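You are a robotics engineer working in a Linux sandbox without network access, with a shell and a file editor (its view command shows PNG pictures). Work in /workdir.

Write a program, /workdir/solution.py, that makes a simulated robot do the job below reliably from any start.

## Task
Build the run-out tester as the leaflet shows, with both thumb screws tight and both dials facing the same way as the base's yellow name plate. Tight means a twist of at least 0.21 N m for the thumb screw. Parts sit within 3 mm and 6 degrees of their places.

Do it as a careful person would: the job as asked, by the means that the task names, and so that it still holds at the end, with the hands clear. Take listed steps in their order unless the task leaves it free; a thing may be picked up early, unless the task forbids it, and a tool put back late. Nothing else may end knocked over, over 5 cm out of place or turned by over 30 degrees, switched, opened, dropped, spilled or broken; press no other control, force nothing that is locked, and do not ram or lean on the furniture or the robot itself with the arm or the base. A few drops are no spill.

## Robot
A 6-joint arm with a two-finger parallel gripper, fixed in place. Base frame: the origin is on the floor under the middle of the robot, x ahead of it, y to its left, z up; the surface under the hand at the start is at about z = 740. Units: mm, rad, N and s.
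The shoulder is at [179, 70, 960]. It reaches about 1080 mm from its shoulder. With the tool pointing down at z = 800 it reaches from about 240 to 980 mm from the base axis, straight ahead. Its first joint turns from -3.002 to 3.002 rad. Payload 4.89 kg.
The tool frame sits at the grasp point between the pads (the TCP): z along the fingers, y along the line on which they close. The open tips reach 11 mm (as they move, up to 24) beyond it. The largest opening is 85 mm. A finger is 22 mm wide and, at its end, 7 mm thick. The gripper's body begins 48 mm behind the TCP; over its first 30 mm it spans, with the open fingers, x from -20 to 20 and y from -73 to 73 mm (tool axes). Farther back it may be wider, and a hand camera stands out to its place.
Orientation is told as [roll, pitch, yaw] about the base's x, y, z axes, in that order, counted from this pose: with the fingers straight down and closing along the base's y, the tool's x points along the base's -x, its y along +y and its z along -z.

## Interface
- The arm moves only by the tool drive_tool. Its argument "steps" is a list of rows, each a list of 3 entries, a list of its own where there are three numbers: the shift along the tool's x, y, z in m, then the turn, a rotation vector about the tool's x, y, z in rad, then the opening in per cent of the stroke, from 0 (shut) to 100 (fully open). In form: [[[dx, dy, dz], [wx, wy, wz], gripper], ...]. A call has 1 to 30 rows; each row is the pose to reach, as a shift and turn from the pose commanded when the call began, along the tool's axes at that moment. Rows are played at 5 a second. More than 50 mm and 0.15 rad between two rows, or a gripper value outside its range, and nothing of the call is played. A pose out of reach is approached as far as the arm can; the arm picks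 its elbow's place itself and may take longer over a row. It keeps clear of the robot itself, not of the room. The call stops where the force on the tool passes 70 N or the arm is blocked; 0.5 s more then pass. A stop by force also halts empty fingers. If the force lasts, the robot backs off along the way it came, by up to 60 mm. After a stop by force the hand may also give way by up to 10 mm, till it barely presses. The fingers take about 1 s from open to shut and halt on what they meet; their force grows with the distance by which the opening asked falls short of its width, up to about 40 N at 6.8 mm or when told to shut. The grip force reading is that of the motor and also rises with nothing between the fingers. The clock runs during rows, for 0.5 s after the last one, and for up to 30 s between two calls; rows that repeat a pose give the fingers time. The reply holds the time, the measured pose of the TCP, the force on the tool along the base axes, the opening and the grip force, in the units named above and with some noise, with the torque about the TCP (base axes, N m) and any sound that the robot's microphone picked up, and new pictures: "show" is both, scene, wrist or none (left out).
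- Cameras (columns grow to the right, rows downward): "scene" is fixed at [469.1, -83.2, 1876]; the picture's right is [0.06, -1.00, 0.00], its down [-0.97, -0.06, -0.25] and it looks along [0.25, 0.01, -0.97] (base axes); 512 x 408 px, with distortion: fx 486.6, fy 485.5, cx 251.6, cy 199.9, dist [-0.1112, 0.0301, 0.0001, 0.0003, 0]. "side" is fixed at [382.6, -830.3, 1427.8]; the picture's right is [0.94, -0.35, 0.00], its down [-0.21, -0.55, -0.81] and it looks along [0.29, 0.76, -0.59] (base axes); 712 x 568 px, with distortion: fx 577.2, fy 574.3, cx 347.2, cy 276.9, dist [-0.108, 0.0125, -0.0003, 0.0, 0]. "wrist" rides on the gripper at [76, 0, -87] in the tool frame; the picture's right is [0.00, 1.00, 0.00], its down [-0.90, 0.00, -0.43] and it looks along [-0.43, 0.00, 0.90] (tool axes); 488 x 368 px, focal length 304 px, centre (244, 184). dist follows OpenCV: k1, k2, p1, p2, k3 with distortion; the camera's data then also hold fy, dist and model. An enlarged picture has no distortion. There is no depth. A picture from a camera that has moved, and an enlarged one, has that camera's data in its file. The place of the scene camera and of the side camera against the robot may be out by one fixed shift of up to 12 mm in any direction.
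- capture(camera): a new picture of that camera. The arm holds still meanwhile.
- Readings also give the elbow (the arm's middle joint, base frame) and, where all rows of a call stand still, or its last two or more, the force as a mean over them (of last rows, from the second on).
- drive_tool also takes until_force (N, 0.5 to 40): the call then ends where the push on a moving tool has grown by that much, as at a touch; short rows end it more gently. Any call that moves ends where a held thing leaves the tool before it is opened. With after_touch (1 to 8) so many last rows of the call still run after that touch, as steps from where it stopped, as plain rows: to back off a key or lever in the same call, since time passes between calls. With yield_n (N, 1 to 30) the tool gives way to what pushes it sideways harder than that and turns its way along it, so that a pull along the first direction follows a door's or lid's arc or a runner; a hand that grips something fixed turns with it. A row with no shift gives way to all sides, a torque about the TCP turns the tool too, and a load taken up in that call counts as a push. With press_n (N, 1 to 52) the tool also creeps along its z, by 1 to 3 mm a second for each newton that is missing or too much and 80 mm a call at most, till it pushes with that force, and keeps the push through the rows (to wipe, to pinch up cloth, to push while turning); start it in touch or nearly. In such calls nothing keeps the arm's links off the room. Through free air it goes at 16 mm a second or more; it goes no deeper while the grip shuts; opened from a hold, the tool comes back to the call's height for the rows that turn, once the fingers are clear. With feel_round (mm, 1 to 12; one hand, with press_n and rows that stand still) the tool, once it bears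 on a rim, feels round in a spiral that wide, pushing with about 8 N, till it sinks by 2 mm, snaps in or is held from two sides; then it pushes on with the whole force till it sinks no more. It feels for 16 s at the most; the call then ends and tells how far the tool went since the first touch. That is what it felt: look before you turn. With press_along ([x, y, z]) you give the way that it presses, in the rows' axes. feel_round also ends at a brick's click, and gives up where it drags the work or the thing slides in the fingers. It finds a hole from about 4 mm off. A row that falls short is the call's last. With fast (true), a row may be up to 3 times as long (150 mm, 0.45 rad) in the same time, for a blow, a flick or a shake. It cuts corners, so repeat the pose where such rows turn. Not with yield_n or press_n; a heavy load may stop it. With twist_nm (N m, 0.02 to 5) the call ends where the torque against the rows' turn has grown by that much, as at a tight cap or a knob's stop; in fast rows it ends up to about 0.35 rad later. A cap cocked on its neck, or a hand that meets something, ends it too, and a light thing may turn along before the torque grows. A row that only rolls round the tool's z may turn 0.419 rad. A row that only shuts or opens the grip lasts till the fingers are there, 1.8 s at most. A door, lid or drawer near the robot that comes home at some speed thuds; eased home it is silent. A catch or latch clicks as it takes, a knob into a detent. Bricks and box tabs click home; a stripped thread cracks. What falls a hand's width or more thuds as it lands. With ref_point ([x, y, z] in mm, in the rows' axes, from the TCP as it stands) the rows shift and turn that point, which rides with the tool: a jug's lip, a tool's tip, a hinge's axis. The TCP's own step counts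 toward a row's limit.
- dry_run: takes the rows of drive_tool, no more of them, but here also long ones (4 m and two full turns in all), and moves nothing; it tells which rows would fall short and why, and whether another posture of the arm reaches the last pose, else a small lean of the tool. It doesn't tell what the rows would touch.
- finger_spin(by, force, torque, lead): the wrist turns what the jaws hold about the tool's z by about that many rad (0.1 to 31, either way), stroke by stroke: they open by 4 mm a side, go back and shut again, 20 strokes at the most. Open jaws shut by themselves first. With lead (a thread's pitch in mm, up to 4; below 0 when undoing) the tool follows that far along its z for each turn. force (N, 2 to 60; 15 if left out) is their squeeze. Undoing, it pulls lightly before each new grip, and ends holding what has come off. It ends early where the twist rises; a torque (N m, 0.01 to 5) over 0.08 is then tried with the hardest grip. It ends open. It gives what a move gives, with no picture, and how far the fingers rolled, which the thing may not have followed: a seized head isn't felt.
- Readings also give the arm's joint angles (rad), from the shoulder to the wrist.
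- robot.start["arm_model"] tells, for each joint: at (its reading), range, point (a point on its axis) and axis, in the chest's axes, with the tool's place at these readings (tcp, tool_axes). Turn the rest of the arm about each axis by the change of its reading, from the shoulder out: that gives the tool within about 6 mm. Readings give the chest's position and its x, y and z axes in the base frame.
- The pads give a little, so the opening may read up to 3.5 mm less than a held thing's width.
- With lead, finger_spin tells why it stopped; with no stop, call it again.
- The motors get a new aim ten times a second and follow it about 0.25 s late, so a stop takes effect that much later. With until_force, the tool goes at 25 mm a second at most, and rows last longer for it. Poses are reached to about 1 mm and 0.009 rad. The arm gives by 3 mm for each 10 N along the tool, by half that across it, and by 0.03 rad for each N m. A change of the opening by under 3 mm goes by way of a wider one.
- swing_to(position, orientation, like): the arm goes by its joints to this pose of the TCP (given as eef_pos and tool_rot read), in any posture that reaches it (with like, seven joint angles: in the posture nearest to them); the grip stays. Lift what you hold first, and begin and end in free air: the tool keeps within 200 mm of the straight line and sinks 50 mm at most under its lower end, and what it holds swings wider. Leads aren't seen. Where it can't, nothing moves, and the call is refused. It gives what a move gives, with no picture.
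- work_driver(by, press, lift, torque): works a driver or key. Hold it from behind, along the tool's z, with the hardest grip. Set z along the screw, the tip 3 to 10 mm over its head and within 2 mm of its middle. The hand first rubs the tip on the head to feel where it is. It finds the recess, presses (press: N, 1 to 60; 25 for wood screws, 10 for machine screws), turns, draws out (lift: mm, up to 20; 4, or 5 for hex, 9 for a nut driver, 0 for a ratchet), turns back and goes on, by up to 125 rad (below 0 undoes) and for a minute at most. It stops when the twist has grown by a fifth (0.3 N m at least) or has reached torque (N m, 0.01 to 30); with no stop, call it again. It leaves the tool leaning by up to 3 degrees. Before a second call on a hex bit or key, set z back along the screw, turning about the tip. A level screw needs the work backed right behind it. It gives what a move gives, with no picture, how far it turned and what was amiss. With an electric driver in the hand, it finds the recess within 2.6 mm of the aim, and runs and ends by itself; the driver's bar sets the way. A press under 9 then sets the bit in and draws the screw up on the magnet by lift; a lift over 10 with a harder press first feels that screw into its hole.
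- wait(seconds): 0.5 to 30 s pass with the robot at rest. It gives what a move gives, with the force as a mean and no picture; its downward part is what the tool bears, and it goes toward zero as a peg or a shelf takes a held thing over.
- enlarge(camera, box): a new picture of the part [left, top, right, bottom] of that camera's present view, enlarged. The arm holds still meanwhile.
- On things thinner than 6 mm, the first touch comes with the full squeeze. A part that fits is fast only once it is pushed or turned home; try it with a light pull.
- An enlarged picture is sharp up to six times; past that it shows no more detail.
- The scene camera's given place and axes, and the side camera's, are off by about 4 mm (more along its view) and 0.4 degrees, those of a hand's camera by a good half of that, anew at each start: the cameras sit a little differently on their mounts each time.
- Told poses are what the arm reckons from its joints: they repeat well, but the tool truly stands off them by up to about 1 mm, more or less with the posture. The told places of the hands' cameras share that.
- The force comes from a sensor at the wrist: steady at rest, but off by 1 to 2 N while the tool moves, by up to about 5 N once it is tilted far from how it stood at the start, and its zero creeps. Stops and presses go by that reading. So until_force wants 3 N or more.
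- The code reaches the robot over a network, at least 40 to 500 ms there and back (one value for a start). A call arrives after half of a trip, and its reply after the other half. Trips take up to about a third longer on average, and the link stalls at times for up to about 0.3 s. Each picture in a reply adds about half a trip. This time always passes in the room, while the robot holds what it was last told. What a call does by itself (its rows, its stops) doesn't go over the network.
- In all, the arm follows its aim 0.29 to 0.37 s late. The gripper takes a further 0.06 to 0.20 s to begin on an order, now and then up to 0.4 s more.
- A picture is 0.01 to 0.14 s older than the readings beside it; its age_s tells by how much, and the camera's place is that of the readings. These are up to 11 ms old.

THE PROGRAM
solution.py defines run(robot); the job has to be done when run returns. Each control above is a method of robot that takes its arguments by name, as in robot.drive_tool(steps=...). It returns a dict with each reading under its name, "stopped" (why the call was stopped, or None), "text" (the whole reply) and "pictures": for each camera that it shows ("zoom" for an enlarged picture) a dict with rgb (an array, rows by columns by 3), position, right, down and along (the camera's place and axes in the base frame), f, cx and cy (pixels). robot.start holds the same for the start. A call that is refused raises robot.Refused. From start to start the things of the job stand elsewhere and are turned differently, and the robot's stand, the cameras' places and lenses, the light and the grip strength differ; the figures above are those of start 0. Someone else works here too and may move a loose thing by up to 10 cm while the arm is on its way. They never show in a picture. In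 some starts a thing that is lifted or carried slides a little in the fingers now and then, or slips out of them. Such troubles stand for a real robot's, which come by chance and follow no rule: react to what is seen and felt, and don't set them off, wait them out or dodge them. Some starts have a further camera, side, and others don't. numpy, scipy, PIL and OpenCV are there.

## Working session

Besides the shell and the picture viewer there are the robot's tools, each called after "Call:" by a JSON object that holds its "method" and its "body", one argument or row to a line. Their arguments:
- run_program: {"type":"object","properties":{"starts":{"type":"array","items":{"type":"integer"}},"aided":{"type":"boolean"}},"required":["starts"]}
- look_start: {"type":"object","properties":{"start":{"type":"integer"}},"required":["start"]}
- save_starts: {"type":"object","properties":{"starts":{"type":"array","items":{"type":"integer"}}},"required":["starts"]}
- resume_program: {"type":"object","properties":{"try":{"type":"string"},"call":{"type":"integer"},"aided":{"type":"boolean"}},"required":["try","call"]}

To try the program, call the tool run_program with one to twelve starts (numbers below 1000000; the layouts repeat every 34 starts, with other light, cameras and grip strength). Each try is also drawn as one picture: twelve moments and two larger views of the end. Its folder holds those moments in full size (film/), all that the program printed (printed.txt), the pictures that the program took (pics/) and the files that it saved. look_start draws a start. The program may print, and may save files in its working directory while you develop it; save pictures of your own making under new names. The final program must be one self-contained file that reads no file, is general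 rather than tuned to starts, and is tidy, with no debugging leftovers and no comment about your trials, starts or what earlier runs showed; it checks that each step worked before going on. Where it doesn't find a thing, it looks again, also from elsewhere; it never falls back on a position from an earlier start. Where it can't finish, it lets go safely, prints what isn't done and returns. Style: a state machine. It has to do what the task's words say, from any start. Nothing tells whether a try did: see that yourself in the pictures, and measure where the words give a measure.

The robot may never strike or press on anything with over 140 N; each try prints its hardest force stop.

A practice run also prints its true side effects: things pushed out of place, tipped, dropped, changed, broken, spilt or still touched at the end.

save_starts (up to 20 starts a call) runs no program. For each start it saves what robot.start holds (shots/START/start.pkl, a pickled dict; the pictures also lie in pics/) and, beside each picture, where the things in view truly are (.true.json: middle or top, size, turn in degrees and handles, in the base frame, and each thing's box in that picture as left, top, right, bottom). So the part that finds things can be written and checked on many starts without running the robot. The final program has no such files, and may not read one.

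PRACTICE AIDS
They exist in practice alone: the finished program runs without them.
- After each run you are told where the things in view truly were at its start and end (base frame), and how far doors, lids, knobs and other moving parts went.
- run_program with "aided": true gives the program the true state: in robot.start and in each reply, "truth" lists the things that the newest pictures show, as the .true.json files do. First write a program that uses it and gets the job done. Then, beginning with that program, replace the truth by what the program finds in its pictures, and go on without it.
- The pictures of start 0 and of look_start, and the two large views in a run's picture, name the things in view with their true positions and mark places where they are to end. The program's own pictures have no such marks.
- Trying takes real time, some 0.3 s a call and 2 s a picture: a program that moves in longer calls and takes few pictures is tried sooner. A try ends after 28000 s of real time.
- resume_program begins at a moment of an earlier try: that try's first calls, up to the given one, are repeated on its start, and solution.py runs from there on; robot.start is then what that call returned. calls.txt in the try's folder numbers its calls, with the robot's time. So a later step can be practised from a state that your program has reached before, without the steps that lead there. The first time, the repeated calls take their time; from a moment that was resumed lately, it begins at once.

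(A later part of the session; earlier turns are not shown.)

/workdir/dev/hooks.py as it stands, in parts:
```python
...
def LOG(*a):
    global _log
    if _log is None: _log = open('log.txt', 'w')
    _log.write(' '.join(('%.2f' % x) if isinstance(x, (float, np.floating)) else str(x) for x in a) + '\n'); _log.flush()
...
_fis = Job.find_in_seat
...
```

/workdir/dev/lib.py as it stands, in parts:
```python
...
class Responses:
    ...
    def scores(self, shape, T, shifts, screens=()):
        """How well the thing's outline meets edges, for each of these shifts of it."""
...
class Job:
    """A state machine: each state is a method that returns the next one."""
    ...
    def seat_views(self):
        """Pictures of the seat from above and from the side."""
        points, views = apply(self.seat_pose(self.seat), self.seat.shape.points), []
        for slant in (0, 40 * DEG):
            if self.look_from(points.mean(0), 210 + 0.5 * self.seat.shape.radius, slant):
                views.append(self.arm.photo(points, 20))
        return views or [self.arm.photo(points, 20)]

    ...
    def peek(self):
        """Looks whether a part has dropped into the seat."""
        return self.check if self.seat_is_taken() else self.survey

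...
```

```bash
cd /workdir; ls runs/020_start21/states | head -14 | tr '\n' ' '; cat > /tmp/peek.py <<'E'
_ch = Job.choose
_seen = set()
def _ch2(self):
    nxt = _ch(self)
    if self.seat not in _seen and self.seat.part is None and not self.trouble:
        _seen.add(self.seat); part, self.part = self.part, None
        f = _fis(self, self.seat_views(), 1.0); self.part = part
        LOG('   empty', self.seat.shape.name, f.score, f.samples)
    return nxt
Job.choose = _ch2
E
cat > /tmp/cfg.py <<'E'
RESUME='/workdir/runs/020_start21/states/0107_look.pkl'
STOP_AT=lambda job,name: job.seats.index(job.seat)>=4 and name=='look' or _N['calls']>260
E
python3 dev/build.py dev/hooks.py /tmp/cfg.py /tmp/peek.py; cat dev/build.py
```

```text
0038_choose.pkl 0038_look.pkl 0050_insert.pkl 0057_choose.pkl 0057_look.pkl 0069_insert.pkl 0076_choose.pkl 0076_look.pkl 0107_choose.pkl 0107_look.pkl 0121_insert.pkl 0134_insert.pkl 0152_choose.pkl 0152_look.pkl """usage: build.py [extra.py ...]  -> solution.py (src/*.py + extras)"""
import glob,sys
src=''.join(open(f).read() for f in sorted(glob.glob('/workdir/src/*.py')))
open('/workdir/dev/lib.py','w').write(src)
if len(sys.argv)>1:
    open('/workdir/solution.py','w').write(src+''.join('\n\n'+open(f).read() for f in sys.argv[1:] if f!='final'))
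```

Call:
{"method": "resume_program", "body": {
  "try": "runs/020_start21",
  "call": 107,
  "aided": true
}}

```text
start 21: the program ran to its end; ended at 614 s after 91 calls; force stops 0; side effects: none; picture: runs/021_start21/film.png
truly, at the start (base frame, mm): tester base middle [629.0, -220.0, 753.0], turned -172.0 degrees; steel dowel middle [945.0, 302.0, 756.0], turned -80.0 degrees; steel dowel middle [841.0, -2.0, 756.0], turned -28.0 degrees; steel dowel middle [909.0, -77.0, 768.0], turned 8.0 degrees; steel dowel middle [737.0, 200.0, 756.0], turned -113.0 degrees; brass end stop middle [978.0, 236.0, 769.0], turned 51.0 degrees; vee block middle [619.0, 137.0, 757.0], turned 30.0 degrees; vee block middle [1005.0, 296.0, 757.0], turned 123.0 degrees; test bar middle [727.0, 18.0, 746.0], turned -33.0 degrees; bridge pillar middle [725.0, -478.0, 776.0], turned 58.0 degrees; bridge pillar middle [760.0, -361.0, 776.0], turned 19.0 degrees; tester bridge middle [912.0, -84.0, 746.0], turned -94.0 degrees; clamp collar middle [655.0, -483.0, 746.0], turned 72.0 degrees; clamp collar middle [555.0, -342.0, 746.0], turned 143.0 degrees; brass stem bush middle [803.0, -508.0, 750.0], turned 0.0 degrees; brass stem bush middle [822.0, -600.0, 750.0], turned -20.0 degrees
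truly, at the end (base frame, mm): tester base middle [629.0, -220.0, 753.0], turned -172.0 degrees; steel dowel middle [692.0, -191.0, 769.0], turned -144.0 degrees; steel dowel middle [567.0, -248.0, 769.0], turned 19.0 degrees; steel dowel middle [561.0, -209.0, 769.0], turned -18.0 degrees; steel dowel middle [698.0, -231.0, 769.0], turned -155.0 degrees; brass end stop middle [978.0, 236.0, 769.0], turned 51.0 degrees; vee block middle [619.0, 137.0, 757.0], turned 30.0 degrees; vee block middle [1005.0, 296.0, 757.0], turned 123.0 degrees; test bar middle [727.0, 18.0, 746.0], turned -33.0 degrees; bridge pillar middle [725.0, -478.0, 776.0], turned 58.0 degrees; bridge pillar middle [760.0, -361.0, 776.0], turned 19.0 degrees; tester bridge middle [912.0, -84.0, 746.0], turned -94.0 degrees; clamp collar middle [655.0, -483.0, 746.0], turned 72.0 degrees; clamp collar middle [555.0, -342.0, 746.0], turned 143.0 degrees; brass stem bush middle [803.0, -508.0, 750.0], turned 0.0 degrees; brass stem bush middle [822.0, -600.0, 750.0], turned -20.0 degrees
dowel: it does not go in
dowel: it does not go in
dowel: it does not go in
```

```bash
cd /workdir; python3 dev/brief.py 021_start21 | sed 's/INS z.* !!/INS.. !!/' | cut -c1-330; grep "empty" runs/021_start21/log.txt
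```

```text
##### 021_start21
look 2:dowel dowel #108 r215 f0.82 l0.81 l0.82 two0.78 cost1.65 t0 p0.71(0.1,0.1) c0.60 c0.60 hand0.76(0.1,0.2,-0.0;-0.4) a0.54(0.4,-0.0) INS.. !!it does not go in SET hand0.69(0.0,-0.0,-0.5;0.4) PUT PEE chk0.73 z769.1 chk0.70 z769.3
look 3:dowel dowel #175 r480 f0.71 l0.80 l0.80 cost1.65 t0 p0.77(0.2,-0.3) c0.66 c0.66 hand0.77(0.1,0.3,-0.3;0.2) a0.61(0.0,0.1) INS z814.5 F(0.2,-0.1,-0.4) z795.9 F(0.4,-0.1,0.0) z795.7 F(-2.7,1.8,15.0) chk0.70 z769.7
look 4:vee block vee block #198 r536
   empty dowel 0.24 151
   empty vee block 0.08 520
```

```bash
cd /workdir
cat > /tmp/cfg.py <<'E'
STOP_AT=lambda job,name: _N['calls']>950 or _tm.time()-_N['t0']>5400
E
python3 dev/build.py dev/hooks.py /tmp/cfg.py /tmp/peek.py
```

```text
(no output)
```

Call:
{"method": "run_program", "body": {
  "starts": [27,28,29,30,31,32,33]
}}

```text
start 27: the program ran to its end; ended at 2165 s after 719 calls; force stops 0; side effects: none; picture: runs/022_start27/film.png
truly, at the start (base frame, mm): tester base middle [752.0, -87.0, 753.0], turned -94.0 degrees; steel dowel middle [976.0, 268.0, 756.0], turned 144.0 degrees; steel dowel middle [839.0, 333.0, 756.0], turned -160.0 degrees; steel dowel middle [932.0, 316.0, 756.0], turned -71.0 degrees; steel dowel middle [652.0, 38.0, 756.0], turned -87.0 degrees; brass end stop middle [869.0, 323.0, 748.0], turned -5.0 degrees; vee block middle [714.0, 270.0, 757.0], turned -64.0 degrees; vee block middle [680.0, 112.0, 757.0], turned 72.0 degrees; test bar middle [912.0, -58.0, 758.0], turned 71.0 degrees; bridge pillar middle [653.0, -222.0, 776.0], turned -87.0 degrees; bridge pillar middle [549.0, -315.0, 776.0], turned 107.0 degrees; tester bridge middle [925.0, -114.0, 746.0], turned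 -90.0 degrees; clamp collar middle [899.0, -577.0, 746.0], turned 116.0 degrees; clamp collar middle [526.0, -203.0, 746.0], turned -166.0 degrees; brass stem bush middle [669.0, -573.0, 750.0], turned 91.0 degrees; brass stem bush middle [673.0, -379.0, 750.0], turned 106.0 degrees
truly, at the end (base frame, mm): tester base middle [752.0, -87.0, 753.0], turned -94.0 degrees; steel dowel middle [736.0, -20.0, 769.0], turned 160.0 degrees; steel dowel middle [728.0, -152.0, 769.0], turned 164.0 degrees; steel dowel middle [767.0, -155.0, 769.0], turned -99.0 degrees; steel dowel middle [776.0, -23.0, 769.0], turned -88.0 degrees; brass end stop middle [758.0, 9.0, 782.0], turned 153.0 degrees; vee block middle [757.0, -21.0, 784.0], turned -94.0 degrees; vee block middle [748.0, -154.0, 784.0], turned 86.0 degrees; test bar middle [752.0, -87.0, 799.0], turned -94.0 degrees; bridge pillar middle [761.0, 44.0, 797.0], turned -101.0 degrees; bridge pillar middle [743.0, -219.0, 797.0], turned 139.0 degrees; tester bridge middle [752.0, -88.0, 833.0], turned -94.0 degrees; clamp collar middle [743.0, -219.0, 841.0], turned 21.0 degrees; clamp collar middle [761.0, 44.0, 841.0], turned 141.0 degrees; brass stem bush middle [669.0, -573.0, 750.0], turned 91.0 degrees; brass stem bush middle [673.0, -379.0, 750.0], turned 106.0 degrees
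dowel: it slipped out
bridge: it slipped out
bush: there is no way to grip it
bush: there is no way to grip it
bush: there is no way to grip it
bush: there is no way to grip it
bush: there is no way to grip it
bush: there is no way to grip it
bush: there is no way to grip it
bush: there is no way to grip it
bush: there is no way to grip it
Stopped, as there is no way to grip it. Not done: bush, bush, dial, dial.

start 28: the program ran to its end; ended at 1822 s after 614 calls; force stops 0; side effects: none; picture: runs/022_start28/film.png
truly, at the start (base frame, mm): tester base middle [598.0, 65.0, 753.0], turned -90.0 degrees; steel dowel middle [516.0, 436.0, 756.0], turned 13.0 degrees; steel dowel middle [512.0, 277.0, 756.0], turned 87.0 degrees; steel dowel middle [610.0, 488.0, 756.0], turned 159.0 degrees; steel dowel middle [763.0, 178.0, 768.0], turned -172.0 degrees; brass end stop middle [608.0, 334.0, 769.0], turned 52.0 degrees; vee block middle [438.0, 162.0, 757.0], turned 55.0 degrees; vee block middle [449.0, 75.0, 757.0], turned 169.0 degrees; test bar middle [714.0, -20.0, 746.0], turned -110.0 degrees; bridge pillar middle [547.0, -476.0, 776.0], turned -118.0 degrees; bridge pillar middle [450.0, -14.0, 776.0], turned -3.0 degrees; tester bridge middle [768.0, 65.0, 746.0], turned -90.0 degrees; clamp collar middle [468.0, -376.0, 746.0], turned 158.0 degrees; clamp collar middle [666.0, -93.0, 746.0], turned -12.0 degrees; brass stem bush middle [554.0, -174.0, 750.0], turned 39.0 degrees; brass stem bush middle [478.0, -315.0, 750.0], turned -95.0 degrees
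truly, at the end (base frame, mm): tester base middle [598.0, 65.0, 753.0], turned -90.0 degrees; steel dowel middle [578.0, 131.0, 769.0], turned -16.0 degrees; steel dowel middle [618.0, 131.0, 769.0], turned 67.0 degrees; steel dowel middle [618.0, -1.0, 769.0], turned 119.0 degrees; steel dowel middle [578.0, -1.0, 769.0], turned 168.0 degrees; brass end stop middle [598.0, 162.0, 782.0], turned 122.0 degrees; vee block middle [599.0, -1.0, 784.0], turned 90.0 degrees; vee block middle [598.0, 131.0, 784.0], turned 90.0 degrees; test bar middle [599.0, 64.0, 799.0], turned 90.0 degrees; bridge pillar middle [598.0, -67.0, 797.0], turned -66.0 degrees; bridge pillar middle [598.0, 197.0, 797.0], turned 74.0 degrees; tester bridge middle [599.0, 65.0, 833.0], turned -90.0 degrees; clamp collar middle [598.0, 197.0, 841.0], turned -46.0 degrees; clamp collar middle [599.0, -67.0, 841.0], turned -62.0 degrees; brass stem bush middle [599.0, 103.0, 838.0], turned 24.0 degrees; brass stem bush middle [599.0, 27.0, 838.0], turned -91.0 degrees
pillar: it slipped out
pillar: it has moved
bridge: the fingers met something
The run-out tester is built.

start 29: the program ran to its end; ended at 1759 s after 598 calls; force stops 0; side effects: none; picture: runs/022_start29/film.png
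truly, at the start (base frame, mm): tester base middle [494.0, -90.0, 753.0], turned 11.0 degrees; steel dowel middle [883.0, 235.0, 756.0], turned 75.0 degrees; steel dowel middle [775.0, 131.0, 756.0], turned -177.0 degrees; steel dowel middle [560.0, 154.0, 756.0], turned -174.0 degrees; steel dowel middle [824.0, 349.0, 756.0], turned 165.0 degrees; brass end stop middle [526.0, 186.0, 769.0], turned -157.0 degrees; vee block middle [639.0, 148.0, 757.0], turned -128.0 degrees; vee block middle [714.0, 444.0, 757.0], turned 126.0 degrees; test bar middle [819.0, -65.0, 758.0], turned -105.0 degrees; bridge pillar middle [556.0, -362.0, 776.0], turned 52.0 degrees; bridge pillar middle [600.0, -231.0, 776.0], turned 30.0 degrees; tester bridge middle [818.0, -36.0, 746.0], turned -88.0 degrees; clamp collar middle [665.0, -496.0, 746.0], turned -124.0 degrees; clamp collar middle [663.0, -552.0, 746.0], turned 114.0 degrees; brass stem bush middle [566.0, -482.0, 750.0], turned 106.0 degrees; brass stem bush middle [738.0, -185.0, 750.0], turned -19.0 degrees
truly, at the end (base frame, mm): tester base middle [494.0, -90.0, 753.0], turned 11.0 degrees; steel dowel middle [555.0, -58.0, 769.0], turned 57.0 degrees; steel dowel middle [433.0, -122.0, 769.0], turned 143.0 degrees; steel dowel middle [426.0, -83.0, 769.0], turned 157.0 degrees; steel dowel middle [563.0, -97.0, 769.0], turned 116.0 degrees; brass end stop middle [399.0, -108.0, 782.0], turned -156.0 degrees; vee block middle [430.0, -103.0, 784.0], turned -169.0 degrees; vee block middle [559.0, -77.0, 784.0], turned 11.0 degrees; test bar middle [494.0, -90.0, 799.0], turned -169.0 degrees; bridge pillar middle [624.0, -65.0, 797.0], turned 85.0 degrees; bridge pillar middle [365.0, -115.0, 797.0],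 turned 45.0 degrees; tester bridge middle [494.0, -90.0, 833.0], turned 11.0 degrees; clamp collar middle [365.0, -115.0, 841.0], turned -63.0 degrees; clamp collar middle [624.0, -65.0, 841.0], turned 175.0 degrees; brass stem bush middle [457.0, -98.0, 838.0], turned 132.0 degrees; brass stem bush middle [532.0, -83.0, 838.0], turned -25.0 degrees
thumb screw: the bush is in the way
The run-out tester is built.

start 30: the program ran to its end; ended at 2096 s after 688 calls; force stops 0; side effects: none; picture: runs/022_start30/film.png
truly, at the start (base frame, mm): tester base middle [748.0, 15.0, 753.0], turned -90.0 degrees; steel dowel middle [678.0, 158.0, 756.0], turned -8.0 degrees; steel dowel middle [908.0, 410.0, 756.0], turned -100.0 degrees; steel dowel middle [951.0, 440.0, 756.0], turned 35.0 degrees; steel dowel middle [882.0, -1.0, 756.0], turned 77.0 degrees; brass end stop middle [783.0, 440.0, 769.0], turned 11.0 degrees; vee block middle [635.0, 7.0, 757.0], turned -103.0 degrees; vee block middle [659.0, 257.0, 757.0], turned 171.0 degrees; test bar middle [901.0, 108.0, 758.0], turned 80.0 degrees; bridge pillar middle [982.0, -295.0, 776.0], turned -117.0 degrees; bridge pillar middle [754.0, -416.0, 776.0], turned -26.0 degrees; tester bridge middle [907.0, 52.0, 746.0], turned -94.0 degrees; clamp collar middle [659.0, -100.0, 746.0], turned 107.0 degrees; clamp collar middle [744.0, -255.0, 746.0], turned -176.0 degrees; brass stem bush middle [925.0, -445.0, 750.0], turned 86.0 degrees; brass stem bush middle [586.0, -41.0, 750.0], turned -10.0 degrees
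truly, at the end (base frame, mm): tester base middle [748.0, 15.0, 753.0], turned -90.0 degrees; steel dowel middle [728.0, 81.0, 769.0], turned -12.0 degrees; steel dowel middle [768.0, -51.0, 769.0], turned -120.0 degrees; steel dowel middle [768.0, 81.0, 769.0], turned 9.0 degrees; steel dowel middle [728.0, -51.0, 769.0], turned 1.0 degrees; brass end stop middle [748.0, 112.0, 782.0], turned -99.0 degrees; vee block middle [748.0, 80.0, 784.0], turned -90.0 degrees; vee block middle [748.0, -51.0, 784.0], turned 90.0 degrees; test bar middle [748.0, 15.0, 799.0], turned -90.0 degrees; bridge pillar middle [748.0, 147.0, 797.0], turned -56.0 degrees; bridge pillar middle [748.0, -117.0, 797.0], turned -5.0 degrees; tester bridge middle [748.0, 15.0, 833.0], turned -90.0 degrees; clamp collar middle [748.0, 147.0, 841.0], turned -143.0 degrees; clamp collar middle [747.0, -117.0, 841.0], turned 121.0 degrees; brass stem bush middle [749.0, 52.0, 838.0], turned -40.0 degrees; hold-down weight middle [749.0, 15.0, 834.0], turned 19.0 degrees
dowel: it slipped out
vee block: it has moved
The run-out tester is built.

start 31: the program ran to its end; ended at 2183 s after 685 calls; force stops 0; side effects: none; picture: runs/022_start31/film.png
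truly, at the start (base frame, mm): tester base middle [625.0, -130.0, 753.0], turned -88.0 degrees; steel dowel middle [842.0, 17.0, 768.0], turned 173.0 degrees; steel dowel middle [874.0, 217.0, 756.0], turned -55.0 degrees; steel dowel middle [768.0, 328.0, 756.0], turned -40.0 degrees; steel dowel middle [516.0, 49.0, 756.0], turned -75.0 degrees; brass end stop middle [875.0, 165.0, 769.0], turned -93.0 degrees; vee block middle [754.0, 33.0, 757.0], turned 74.0 degrees; vee block middle [942.0, 234.0, 757.0], turned -177.0 degrees; test bar middle [806.0, -187.0, 757.0], turned -66.0 degrees; bridge pillar middle [549.0, -559.0, 776.0], turned 83.0 degrees; bridge pillar middle [515.0, -233.0, 776.0], turned 71.0 degrees; tester bridge middle [829.0, -130.0, 746.0], turned -92.0 degrees; clamp collar middle [833.0, -639.0, 746.0], turned 74.0 degrees; clamp collar middle [514.0, -621.0, 746.0], turned 61.0 degrees; brass stem bush middle [688.0, -451.0, 750.0], turned 109.0 degrees; brass stem bush middle [971.0, -435.0, 750.0], turned 113.0 degrees
truly, at the end (base frame, mm): tester base middle [625.0, -130.0, 753.0], turned -88.0 degrees; steel dowel middle [608.0, -197.0, 769.0], turned 149.0 degrees; steel dowel middle [602.0, -65.0, 769.0], turned -123.0 degrees; steel dowel middle [648.0, -196.0, 769.0], turned -88.0 degrees; steel dowel middle [642.0, -64.0, 769.0], turned -84.0 degrees; brass end stop middle [622.0, -33.0, 782.0], turned 176.0 degrees; vee block middle [623.0, -64.0, 784.0], turned 92.0 degrees; vee block middle [628.0, -197.0, 784.0], turned 92.0 degrees; test bar middle [625.0, -131.0, 799.0], turned -88.0 degrees; bridge pillar middle [631.0, -262.0, 797.0], turned 97.0 degrees; bridge pillar middle [620.0, 2.0, 797.0], turned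 58.0 degrees; tester bridge middle [626.0, -130.0, 833.0], turned -88.0 degrees; clamp collar middle [620.0, 1.0, 841.0], turned 35.0 degrees; clamp collar middle [631.0, -262.0, 841.0], turned 117.0 degrees; brass stem bush middle [625.0, -93.0, 838.0], turned 110.0 degrees; brass stem bush middle [628.0, -169.0, 838.0], turned -156.0 degrees
vee block: it slipped out
test bar: the bridge is in the way
test bar: the thumb screw beside it is not where it was
test bar: it slipped out
The run-out tester is built.

start 32: the program ran to its end; ended at 1507 s after 531 calls; force stops 0; side effects: none; picture: runs/022_start32/film.png
truly, at the start (base frame, mm): tester base middle [653.0, 32.0, 753.0], turned -89.0 degrees; steel dowel middle [618.0, 398.0, 756.0], turned 61.0 degrees; steel dowel middle [808.0, 413.0, 756.0], turned -110.0 degrees; steel dowel middle [674.0, 364.0, 756.0], turned -76.0 degrees; steel dowel middle [867.0, 344.0, 756.0], turned 127.0 degrees; brass end stop middle [885.0, 311.0, 769.0], turned -51.0 degrees; vee block middle [596.0, 340.0, 757.0], turned -46.0 degrees; vee block middle [454.0, 116.0, 757.0], turned -146.0 degrees; test bar middle [802.0, 57.0, 758.0], turned 89.0 degrees; bridge pillar middle [768.0, -524.0, 776.0], turned -43.0 degrees; bridge pillar middle [514.0, 55.0, 776.0], turned -82.0 degrees; tester bridge middle [806.0, 29.0, 746.0], turned -87.0 degrees; clamp collar middle [661.0, -401.0, 746.0], turned -15.0 degrees; clamp collar middle [505.0, -64.0, 746.0], turned 143.0 degrees; brass stem bush middle [713.0, -309.0, 750.0], turned -138.0 degrees; brass stem bush middle [508.0, -4.0, 750.0], turned 147.0 degrees
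truly, at the end (base frame, mm): tester base middle [653.0, 32.0, 753.0], turned -89.0 degrees; steel dowel middle [632.0, 98.0, 769.0], turned 36.0 degrees; steel dowel middle [633.0, -34.0, 769.0], turned -143.0 degrees; steel dowel middle [672.0, 98.0, 769.0], turned -97.0 degrees; steel dowel middle [673.0, -34.0, 769.0], turned 149.0 degrees; brass end stop middle [652.0, 129.0, 782.0], turned -104.0 degrees; vee block middle [654.0, -34.0, 784.0], turned -89.0 degrees; vee block middle [653.0, 98.0, 784.0], turned -89.0 degrees; test bar middle [653.0, 31.0, 799.0], turned 90.0 degrees; bridge pillar middle [768.0, -524.0, 776.0], turned -43.0 degrees; bridge pillar middle [652.0, 164.0, 798.0], turned -24.0 degrees; tester bridge middle [806.0, 29.0, 746.0], turned -87.0 degrees; clamp collar middle [661.0, -401.0, 746.0], turned -15.0 degrees; clamp collar middle [505.0, -64.0, 746.0], turned 143.0 degrees; brass stem bush middle [713.0, -309.0, 750.0], turned -138.0 degrees; brass stem bush middle [508.0, -4.0, 750.0], turned 147.0 degrees
dowel: it slipped out
pillar: it has moved
pillar: it is not where it was
pillar: it has moved
pillar: it is not where it was
pillar: it has moved
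pillar: it is not where it was
pillar: it has moved
pillar: it is not where it was
pillar: it has moved
pillar: it is not where it was
pillar: it has moved
pillar: it is not where it was
pillar: it has moved
pillar: it is not where it was
pillar: it has moved
pillar: it is not where it was
pillar: it has moved
Stopped, as it has moved. Not done: pillar, bridge, collar, collar, thumb screw, thumb screw, orange pin, bush, bush, dial, dial.

start 33: the program ran to its end; ended at 1861 s after 604 calls; force stops 0; side effects: none; picture: runs/022_start33/film.png
truly, at the start (base frame, mm): tester base middle [588.0, 6.0, 753.0], turned -3.0 degrees; steel dowel middle [898.0, 198.0, 756.0], turned -162.0 degrees; steel dowel middle [652.0, 237.0, 756.0], turned 30.0 degrees; steel dowel middle [692.0, 123.0, 756.0], turned -13.0 degrees; steel dowel middle [565.0, 116.0, 756.0], turned -65.0 degrees; brass end stop middle [877.0, 297.0, 769.0], turned -74.0 degrees; vee block middle [564.0, 277.0, 757.0], turned 161.0 degrees; vee block middle [648.0, 353.0, 757.0], turned -123.0 degrees; test bar middle [579.0, -152.0, 746.0], turned -178.0 degrees; bridge pillar middle [578.0, -268.0, 776.0], turned -123.0 degrees; bridge pillar middle [963.0, -273.0, 776.0], turned -103.0 degrees; tester bridge middle [863.0, -16.0, 746.0], turned -87.0 degrees; clamp collar middle [704.0, -214.0, 746.0], turned -90.0 degrees; clamp collar middle [711.0, -509.0, 746.0], turned -48.0 degrees; brass stem bush middle [910.0, -518.0, 750.0], turned 112.0 degrees; brass stem bush middle [741.0, -158.0, 750.0], turned 34.0 degrees
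truly, at the end (base frame, mm): tester base middle [588.0, 6.0, 753.0], turned -3.0 degrees; steel dowel middle [653.0, -17.0, 769.0], turned -175.0 degrees; steel dowel middle [655.0, 23.0, 769.0], turned 7.0 degrees; steel dowel middle [521.0, -10.0, 769.0], turned -34.0 degrees; steel dowel middle [523.0, 29.0, 769.0], turned -74.0 degrees; brass end stop middle [492.0, 10.0, 782.0], turned -86.0 degrees; vee block middle [523.0, 10.0, 784.0], turned -3.0 degrees; vee block middle [654.0, 3.0, 784.0], turned 177.0 degrees; test bar middle [589.0, 6.0, 799.0], turned 177.0 degrees; bridge pillar middle [456.0, 12.0, 797.0], turned -103.0 degrees; bridge pillar middle [720.0, 0.0, 797.0], turned -147.0 degrees; tester bridge middle [588.0, 5.0, 833.0], turned -2.0 degrees; clamp collar middle [456.0, 12.0, 841.0], turned -64.0 degrees; clamp collar middle [720.0, 0.0, 841.0], turned 4.0 degrees; brass stem bush middle [627.0, 4.0, 838.0], turned 131.0 degrees; brass stem bush middle [551.0, 7.0, 838.0], turned 51.0 degrees
collar: the dial is in the way
The run-out tester is built.
```

```bash
cd /workdir
python3 dev/brief.py 022_start27 022_start32 | sed 's/INS z.* chk/INS.. chk/' | cut -c1-260 | grep -v "^look [0-7]:" ; grep -h "empty" runs/022_start*/log.txt | awk '{k=$2; if($3!~/^[0-9]/){s=$4}else{s=$3}; if(s>m[k])m[k]=s} END{for(k in m)print k,m[k]}'
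```

```text
##### 022_start27
survey 0:dowel  #0 r0 c0.58 SEA
survey 1:dowel  #70 r431 SEA
look 8:pillar pillar #295 r1308 f0.72 l0.53 l0.53 cost0.03 t0 p0.53(0.1,0.3) c0.62 c0.62 hand0.70(0.0,0.2,0.2;0.7) a0.53(0.3,-0.0) INS.. chk0.70 z799.0
look 9:pillar pillar #318 r1389 f0.71 l0.55 l0.54 cost0.00 t0 p0.63(0.2,-0.2) c0.60 c0.61 hand0.69(0.1,0.1,0.4;0.5) a0.46(0.1,0.1) INS.. chk0.65 z799.0
look 10:bridge bridge #341 r1468 f0.71 l0.73 l0.73 cost0.21 t0 p0.67(-0.1,0.2) {stopped in row 10: the held thing left the tool; the commanded pose is now the measured one} !!it slipped out PEE chk0.16 z831.3
survey 10:bridge  #353 r1501 SEA
look 10:bridge bridge #371 r1570 f0.79 l0.78 l0.78 cost0.21 t0 p0.68(0.2,1.1) c0.56 c0.56 hand0.61(0.2,0.1,0.1;0.0) a0.56(0.0,-0.0) INS.. chk0.61 z834.1
look 11:collar collar #396 r1689 f0.76 l0.58 l0.59 cost2.59 t0 p0.71(0.1,0.1) c0.52 c0.51 hand0.75(-0.2,0.2,-0.1;-0.7) a0.72(0.4,-0.8) INS.. chk0.70 z841.5
look 12:collar collar #419 r1771 f0.79 l0.61 l0.61 cost5.91 t37 p0.76(0.4,0.3) c0.63 c0.63 hand0.78(-0.3,0.1,-0.2;-0.4) a0.77(-1.3,-1.4) INS.. chk0.81 z840.8
look 13:thumb screw thumb screw #443 r1855 f0.74 l0.40 l0.57 cost5.50 t36 ASIDE p0.56(-0.6,0.1) hand0.59(-0.4,0.3,1.1;1.1) PUT
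look 13:thumb screw thumb screw #461 r1907 f0.69 l0.58 l0.58 cost1.62 t46 p0.59(-0.1,-0.5) c0.15 c0.16 hand0.64(-0.4,0.4,0.2;-0.6) a0.68(0.3,0.2) INS.. chk0.58 z817.4 TIG t0.52 {['fingers rolled: 18.326', 'strokes: 7']} {['fingers rolled: 15.708', 'strokes: 6'
look 14:thumb screw thumb screw #495 r2505 f0.71 l0.52 l0.57 two0.57 cost1.86 t46 p0.55(0.4,-0.1) c0.00 c0.00 hand0.57(-0.1,0.3,0.0;-0.2) a0.64(0.1,0.5) INS.. chk0.54 z817.6 TIG t0.53 {['fingers rolled: 18.326', 'strokes: 7']} {['fingers rolled: 15.708', 'stro
look 15:orange pin orange pin #531 r3177 f0.76 l0.75 l0.75 cost0.63 t0 p0.66(0.3,-0.0) c0.57 c0.57 hand0.63(-0.1,0.0,0.1;0.7) a0.68(1.5,1.8) INS.. chk0.82 z834.5
look 16:bush bush #554 r3269 f0.67 l0.67 l0.67 two0.65
nudge 16:bush bush #558 r3280 !!there is no way to grip it
survey 16:bush  #558 r3284 SEA
look 16:bush bush #576 r3329 f0.79 l0.85 l0.85
nudge 16:bush bush #578 r3347 !!there is no way to grip it
survey 16:bush  #578 r3352 SEA
look 16:bush bush #596 r3401 f0.78 l0.85 l0.85
nudge 16:bush bush #598 r3420 !!there is no way to grip it
survey 16:bush  #598 r3425 SEA
look 16:bush bush #616 r3468 f0.77 l0.87 l0.87
nudge 16:bush bush #618 r3487 !!there is no way to grip it
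survey 16:bush  #618 r3493 SEA
look 16:bush bush #636 r3544 f0.77 l0.87 l0.87
nudge 16:bush bush #638 r3565 !!there is no way to grip it
survey 16:bush  #638 r3571 SEA
look 16:bush bush #656 r3620 f0.79 l0.83 l0.83
nudge 16:bush bush #658 r3646 !!there is no way to grip it
survey 16:bush  #658 r3651 SEA
look 16:bush bush #676 r3712 f0.78 l0.84 l0.84
nudge 16:bush bush #678 r3736 !!there is no way to grip it
survey 16:bush  #678 r3740 SEA
look 16:bush bush #696 r3793 f0.77 l0.87 l0.87
nudge 16:bush bush #698 r3819 !!there is no way to grip it
survey 16:bush  #698 r3823 SEA
look 16:bush bush #716 r3871 f0.78 l0.84 l0.84
nudge 16:bush bush #718 r3893 !!there is no way to grip it
give_u 16:bush  #718 r3898
finish 16:bush  #718 r3898
##### 022_start32
survey 0:dowel  #0 r0 c0.62 SEA
survey 3:dowel  #117 r677 SEA
look 8:pillar pillar #294 r1409 f0.72 l0.56 l0.56 cost0.04 t0 p0.58(0.2,-0.2) c0.61 c0.61 hand0.58(0.1,-0.1,0.3;0.6) a0.51(0.2,-0.0) INS.. chk0.62 z798.9
look 9:pillar pillar #317 r1503 f0.89 l0.67 l0.71 cost6.12 t23 ASIDE p0.25(-0.5,-4.5) !!it has moved
look 9:pillar pillar #321 r1517 l0.23 !!it is not where it was
survey 9:pillar  #323 r1523 SEA
look 9:pillar pillar #342 r1591 f0.88 l0.67 l0.70 cost6.12 t23 ASIDE p0.25(-0.5,-4.5) !!it has moved
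look 9:pillar pillar #347 r1624 l0.23 !!it is not where it was
survey 9:pillar  #349 r1630 SEA
look 9:pillar pillar #368 r1686 f0.88 l0.66 l0.70 cost6.12 t23 ASIDE p0.25(-0.7,-4.5) !!it has moved
look 9:pillar pillar #373 r1720 l0.23 !!it is not where it was
survey 9:pillar  #375 r1726 SEA
look 9:pillar pillar #394 r1781 f0.87 l0.66 l0.68 cost6.14 t23 ASIDE p0.26(-0.5,-4.1) !!it has moved
look 9:pillar pillar #399 r1812 l0.23 !!it is not where it was
survey 9:pillar  #401 r1818 SEA
look 9:pillar pillar #420 r1866 f0.87 l0.65 l0.68 cost6.12 t23 ASIDE p0.28(0.7,-4.7) !!it has moved
look 9:pillar pillar #425 r1894 l0.23 !!it is not where it was
survey 9:pillar  #427 r1899 SEA
look 9:pillar pillar #446 r1948 f0.88 l0.67 l0.70 cost6.10 t15 ASIDE p0.20(0.1,-4.3) !!it has moved
look 9:pillar pillar #451 r1975 l0.23 !!it is not where it was
survey 9:pillar  #453 r1980 SEA
look 9:pillar pillar #472 r2024 f0.87 l0.65 l0.69 cost6.12 t23 ASIDE p0.26(-0.5,-4.0) !!it has moved
look 9:pillar pillar #477 r2051 l0.23 !!it is not where it was
survey 9:pillar  #479 r2057 SEA
look 9:pillar pillar #498 r2104 f0.87 l0.66 l0.69 cost6.12 t23 ASIDE p0.25(-0.3,-4.4) !!it has moved
look 9:pillar pillar #503 r2131 l0.23 !!it is not where it was
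survey 9:pillar  #505 r2136 SEA
look 9:pillar pillar #524 r2186 f0.88 l0.66 l0.70 cost6.12 t23 ASIDE p0.24(-0.4,-4.4) !!it has moved
give_u 9:pillar pillar #529 r2215
finish 9:pillar pillar #529 r2215
orange 0.11
end 0.15
dial 0.20
pillar 0.17
dowel 0.28
bush 0.22
thumb 0.15
bridge 0.20
collar 0.22
test 0.12
vee 0.09
```

View /workdir/runs/022_start30/film.png

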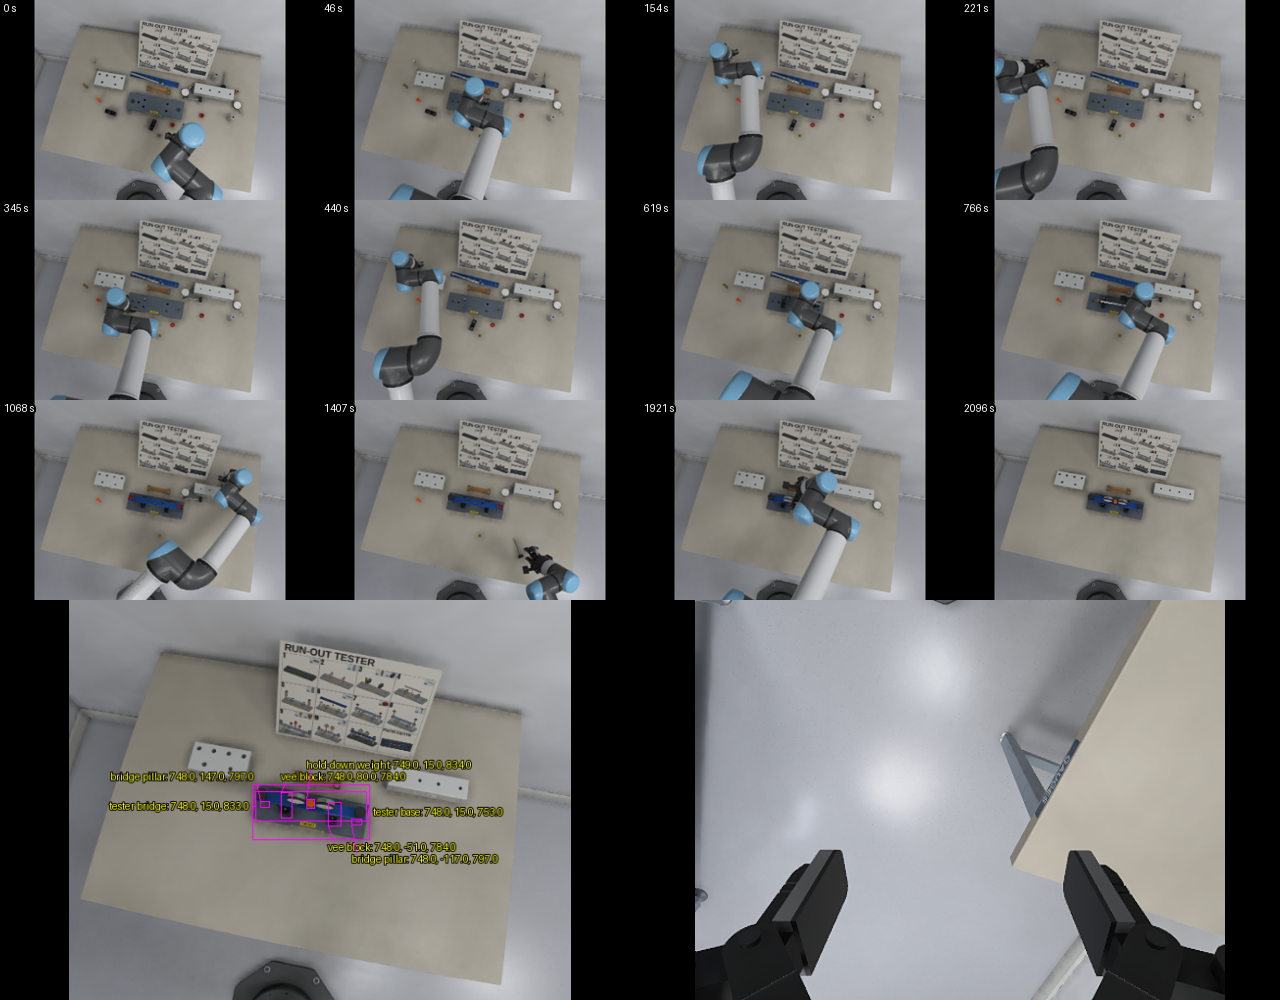

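```bash
cd /workdir/dev; python3 brief.py 022_start30 022_start28 022_start29 022_start31 022_start33 | grep "####\|bush\|dial" | sed 's/INS z.* chk/INS.. chk/' | cut -c1-200; grep -n "photo" ../runs/022_start27/log.txt | awk '{printf "%s%s ",$3,$4}' | tr ' ' '\n' | grep -E "#(55[4-9]|578)" | tr '\n' ' '; grep -n "photo" ../runs/022_start32/log.txt | awk '{printf "%s%s ",$3,$4}' | tr ' ' '\n' | grep -E "#(31[7-9]|32[0-3])" | tr '\n' ' '; grep -A14 "== look 16:bush" ../runs/022_start27/log.txt | head -24 | cut -c1-220;  grep -A22 "== look 9:pillar" ../runs/022_start32/log.txt | head -24 | cut -c1-220
```

```text
##### 022_start30
look 16:bush bush #543 r3218 f0.70 l0.50 l0.50 two0.54 cost3.77 t0 p0.63(0.2,0.4) c0.55 c0.56 hand0.65(0.2,-0.1,0.1;0.0) a0.68(-0.5,-0.0) INS.. chk0.67 z838.4
look 17:bush bush #568 r3315 f0.73 l0.53 l0.53 cost6.14 t22 p0.77(-0.2,-0.6) c0.58 c0.59 hand0.63(0.0,0.0,-0.2;-0.5) a0.60(-0.4,-0.8) INS.. chk0.80 z837.4
look 18:dial dial #591 r3402 f0.69 l0.60 l0.60 two0.65 cost4.31 t0 ASIDE p0.62(-0.4,0.1) hand0.61(0.1,-0.1,0.5;0.3) PUT
look 18:dial dial #608 r3479 f0.61 l0.54 l0.54 two0.52 cost3.18 t53 p0.54(0.7,0.6) c0.00 c0.00 hand0.62(0.1,-0.2,0.3;0.1) a0.57(-0.3,-0.4) INS.. chk0.65 z856.9
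look 19:dial dial #639 r3643 f0.67 l0.54 l0.54 two0.55 cost4.31 t0 ASIDE p0.56(-0.8,-0.6) hand0.49(-0.1,-0.1,0.4;0.3) PUT
look 19:dial dial #657 r3741 f0.62 l0.52 l0.52 two0.50 cost3.00 t53 p0.58(0.3,-0.1) c0.23 c0.23 hand0.62(0.2,-0.1,0.7;0.0) a0.57(0.3,0.3) INS.. chk0.66 z856.7
inspec 19:dial dial #682 r3886 chk0.63 z857.3
finish 18:dial dial #686 r3899
##### 022_start28
look 16:bush bush #491 r3036 f0.79 l0.73 l0.73 cost3.77 t0 p0.73(-0.0,0.3) c0.62 c0.64 hand0.69(-0.0,0.1,-0.6;0.3) a0.70(-0.1,0.1) INS.. chk0.74 z838.4
look 17:bush bush #514 r3133 f0.81 l0.76 l0.75 cost3.76 t0 p0.69(-0.1,-0.4) c0.64 c0.65 hand0.69(0.2,0.1,-0.3;-0.2) a0.71(0.3,-0.3) INS.. chk0.74 z837.7
look 18:dial dial #537 r3239 f0.68 l0.57 l0.60 two0.60 cost3.20 t53 p0.65(0.1,-0.2) c0.00 c0.00 hand0.65(0.1,0.1,0.4;-0.1) a0.64(0.3,-0.6) INS.. chk0.68 z857.0
look 19:dial dial #566 r3385 f0.70 l0.59 l0.59 two0.56 cost7.88 t53 ASIDE p0.62(0.1,0.3) hand0.74(-0.4,0.1,0.3;-0.1) PUT
look 19:dial dial #583 r3465 f0.66 l0.59 l0.59 two0.57 cost3.38 t53 p0.67(0.5,0.0) c0.00 c0.00 hand0.67(0.1,0.0,0.5;-0.1) a0.63(-0.0,-0.1) INS.. chk0.65 z856.7
inspec 19:dial dial #608 r3613 chk0.75 z856.7
finish 18:dial dial #612 r3625
##### 022_start29
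look 13:thumb screw thumb screw #353 r1493 f0.65 l0.61 l0.62 !!the bush is in the way cost6.03 t40
look 13:thumb screw bush aside #355 r1512 f0.86 l0.81 l0.81 cost1.00 t0 ASIDE p0.74(0.2,0.1) hand0.67(0.1,0.1,-0.3;0.0) PUT
look 16:bush bush #472 r2866 f0.84 l0.74 l0.73 cost3.75 t0 p0.71(0.2,-0.2) c0.53 c0.55 hand0.71(0.2,0.0,-0.2;0.0) a0.69(0.2,-0.0) INS.. chk0.75 z837.9
look 17:bush bush #495 r3025 f0.79 l0.68 l0.68 cost3.75 t0 p0.65(0.5,0.3) c0.62 c0.62 hand0.72(0.2,0.0,-0.3;0.3) a0.67(0.5,-0.1) INS.. chk0.75 z838.0
look 18:dial dial #518 r3199 f0.65 l0.59 l0.59 two0.57 cost3.11 t60 p0.55(0.2,0.7) c0.45 c0.49 hand0.71(-0.1,-0.0,0.1;-0.9) a0.63(-0.2,0.3) INS.. chk0.66 z857.3
look 19:dial dial #548 r3331 f0.66 l0.57 l0.57 two0.62 cost5.39 t15 ASIDE p0.71(0.2,-0.1) hand0.69(0.5,0.2,0.3;0.5) PUT
look 19:dial dial #566 r3413 f0.67 l0.59 l0.59 two0.58 cost3.05 t60 p0.67(0.1,0.6) c0.44 c0.49 hand0.71(0.1,-0.1,0.1;-0.3) a0.60(-0.5,0.7) INS.. chk0.70 z856.8
inspec 19:dial dial #592 r3544 chk0.70 z857.3
finish 18:dial dial #596 r3557
##### 022_start31
look 16:bush bush #557 r3403 f0.74 l0.58 l0.58 cost3.75 t0 p0.64(-0.2,-0.3) c0.61 c0.61 hand0.70(0.2,-0.0,-0.3;0.2) a0.77(-0.2,0.1) INS.. chk0.74 z838.9
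look 17:bush bush #580 r3563 f0.77 l0.66 l0.66 cost7.34 t30 p0.72(0.1,0.0) c0.57 c0.58 hand0.72(-0.0,-0.1,-0.4;-0.9) a0.51(-0.2,-0.1) INS.. chk0.69 z837.9
look 18:dial dial #608 r3808 f0.73 l0.42 l0.62 two0.67 cost5.73 t45 p0.68(0.1,-0.0) c0.08 c0.12 hand0.60(0.6,0.5,0.1;0.8) a0.65(0.4,-0.1) INS.. chk0.64 z856.8
look 19:dial dial #638 r4012 f0.79 l0.76 l0.76 two0.58 cost4.07 t0 ASIDE p0.60(-0.1,-0.1) hand0.57(0.2,-0.1,0.3;0.0) PUT
look 19:dial dial #655 r4077 f0.63 l0.54 l0.54 two0.61 cost3.18 t53 p0.63(0.0,-0.1) c0.00 c0.00 hand0.69(-0.2,-0.1,0.1;-0.0) a0.63(0.4,-0.0) INS.. chk0.65 z856.5
inspec 19:dial dial #680 r4206 chk0.60 z857.3
finish 18:dial dial #684 r4219
##### 022_start33
look 12:collar collar #340 r1479 f0.87 l0.75 l0.76 two0.77 !!the dial is in the way cost12.53 t15 ASIDE
look 12:collar dial aside #344 r1512 f0.78 l0.77 l0.78 two0.63 cost1.92 t0 ASIDE p0.62(0.1,-0.1) hand0.73(0.0,0.2,0.7;0.3) PUT
look 16:bush bush #477 r3192 f0.72 l0.64 l0.64 cost3.74 t0 p0.71(0.1,0.2) c0.65 c0.66 hand0.70(0.2,0.1,-0.3;-0.1) a0.65(0.2,-0.4) INS.. chk0.72 z838.3
look 17:bush bush #500 r3277 f0.86 l0.85 l0.84 cost6.23 t30 p0.72(-0.5,0.1) c0.70 c0.71 hand0.71(0.4,0.0,-0.3;0.5) a0.62(1.0,0.6) INS.. chk0.76 z837.3
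look 18:dial dial #526 r3541 f0.78 l0.79 l0.79 two0.71 cost4.19 t45 p0.79(-0.2,0.6) c0.00 c0.00 hand0.74(0.2,0.1,0.2;0.1) a0.75(0.6,0.4) INS.. chk0.76 z857.3
look 19:dial dial #555 r3713 f0.63 l0.58 l0.58 two0.58 cost4.86 t0 ASIDE p0.68(0.4,0.1) hand0.70(-0.1,0.1,0.8;0.4) PUT
look 19:dial dial #572 r3803 f0.66 l0.61 l0.61 two0.58 cost3.57 t53 p0.72(-0.3,-0.2) c0.00 c0.00 hand0.72(0.0,0.1,0.3;0.0) a0.70(-0.3,0.1) INS.. chk0.77 z856.7
inspec 19:dial dial #598 r3965 chk0.78 z856.9
finish 18:dial dial #602 r3978
p146#554 p147#556 p148#558 p150#578 p087#317 p088#319 p089#321 p090#323 == look 16:bush bush  call 554 real 3269
   #555 drive 14  t1766 [664.2, -407.1, 856.8] F [-0.6, 0.3, 0.0] w 85.20  
   photo p147 #556 f 958
   fit nb dial score 0.00 n 0 moved [0. 0. 0.] rot [0. 0. 0.] at [ 794.63 -348.83  749.  ]
   find bush 0.67 [ 674.01 -378.97  750.  ] z [ 0. -0. -1.] next [('0.59', '1.0'), ('0.28', '0.3')]
   fit look bush score 0.67 n 112 moved [-0.49 -0.16  0.  ] rot [-0. -0.  0.] at [ 674.01 -378.96  750.  ]
   fit look bush score 0.67 n 112 moved [-0.  0.  0.] rot [-0. -0.  0.] at [ 674.01 -378.97  750.  ]
   #557 drive 13  t1771 [711.3, -345.1, 848.1] F [0.7, 0.5, 2.1] w 85.20  
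   photo p148 #558 f 1108
   likeliest 0.65 [ 673.72 -378.78  750.  ] z [ 0.  0. -1.]
== plan 16:bush bush  call 558 real 3279
== nudge 16:bush bush  call 558 real 3280
!! setback there is no way to grip it
== survey 16:bush None  call 558 real 3284
   #559 drive 19  t1783 [200.0, -379.9, 1090.2] F [0.0, 0.3, 0.6] w 85.20  
--
== look 16:bush bush  call 576 real 3329
   #577 drive 21  t1818 [700.9, -362.7, 856.6] F [1.1, 0.1, 2.3] w 85.20  
   photo p150 #578 f 957
   fit nb dial score 0.00 n 0 moved [0. 0. 0.] rot [0. 0. 0.] at [ 794.62 -348.82  749.  ]
   find bush 0.79 [ 673.62 -378.72  750.  ] z [ 0.  0. -1.] next [('0.66', '1.0')]
   fit look bush score 0.85 n 120 moved [-0.9   0.07  0.  ] rot [ 0. -0. -0.] at [ 673.62 -378.72  750.  ]
   fit look bush score 0.85 n 120 moved [ 0. -0.  0.] rot [ 0. -0. -0.] at [ 673.62 -378.72  750.  ]
== plan 16:bush bush  call 578 real 3346
== look 9:pillar pillar  call 317 real 1503
   #318 drive 14  t929 [781.6, -495.2, 891.8] F [-1.2, 0.8, -0.2] w 85.10  
   photo p088 #319 f 888
   fit nb screw rack score 0.00 n 0 moved [0. 0. 0.] rot [0. 0. 0.] at [ 788.75 -301.19  766.  ]
   find pillar 0.89 [ 806.02 -594.37  752.96] z [ 1. -0.  0.] next [('0.79', '1.0')]
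   fit look pillar score 0.67 n 233 moved [-1.94  1.02  0.  ] rot [ 0. -0. -0.] at [ 768.   -524.22  776.5 ]
   fit look pillar score 0.71 n 50 moved [-0. -0.  0.] rot [-0. -0. -0.] at [ 806.02 -594.37  752.96]
== plan 9:pillar pillar  call 319 real 1509
   move cost 6.12 w 26.00 open 42.00 take 0.24 tilt 23 G [  0.92   0.     0.38 -16.89   0.    50.25] aside 
== pick 9:pillar pillar  call 319 real 1510
   #320 drive 19  t936 [819.4, -594.0, 824.9] F [-0.1, 0.5, 0.0] w 42.50  
   photo p089 #321 f 589
   fit pick pillar score 0.25 n 250 moved [-0.49 -4.52 -0.  ] rot [-0.   -0.    0.31] at [ 805.52 -598.89  752.95]
!! setback it has moved
== look 9:pillar pillar  call 321 real 1517
   #322 drive 22  t943 [807.1, -562.9, 868.0] F [-1.1, 0.6, -0.1] w 85.10  
   photo p090 #323 f 794
   fit look pillar score 0.23 n 242 moved [-0.06 -4.55  0.  ] rot [ 0.   -0.    0.08] at [ 805.96 -598.92  752.96]
!! setback it is not where it was
== survey 9:pillar None  call 323 real 1523
   #324 drive 23  t950 [249.8, -459.7, 1102.5] F [0.1, 0.4, -0.4] w 85.10  
   #325 drive 7  t953 [199.1, -381.9, 1089.4] F [-0.2, 0.5, -0.4] w 85.10  
   map p091
   stock bridge 0.72 [807  29 746]; rack 0.71 [ 789 -301  766]; dial 0.50 [ 532 -449  749]; dial 0.50 [ 569 -367  749]; screw 0.69 [ 564 -295  750]; screw 0.69 [ 489 -386  750]; collar 0.75 [505 -65 747]; collar 0.74 [ 6
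```

```bash
cd /workdir/dev; python3 show.py 022_start27 147 148 150 022_start32 88w 89 90w && echo ok
```

```text
ok
```

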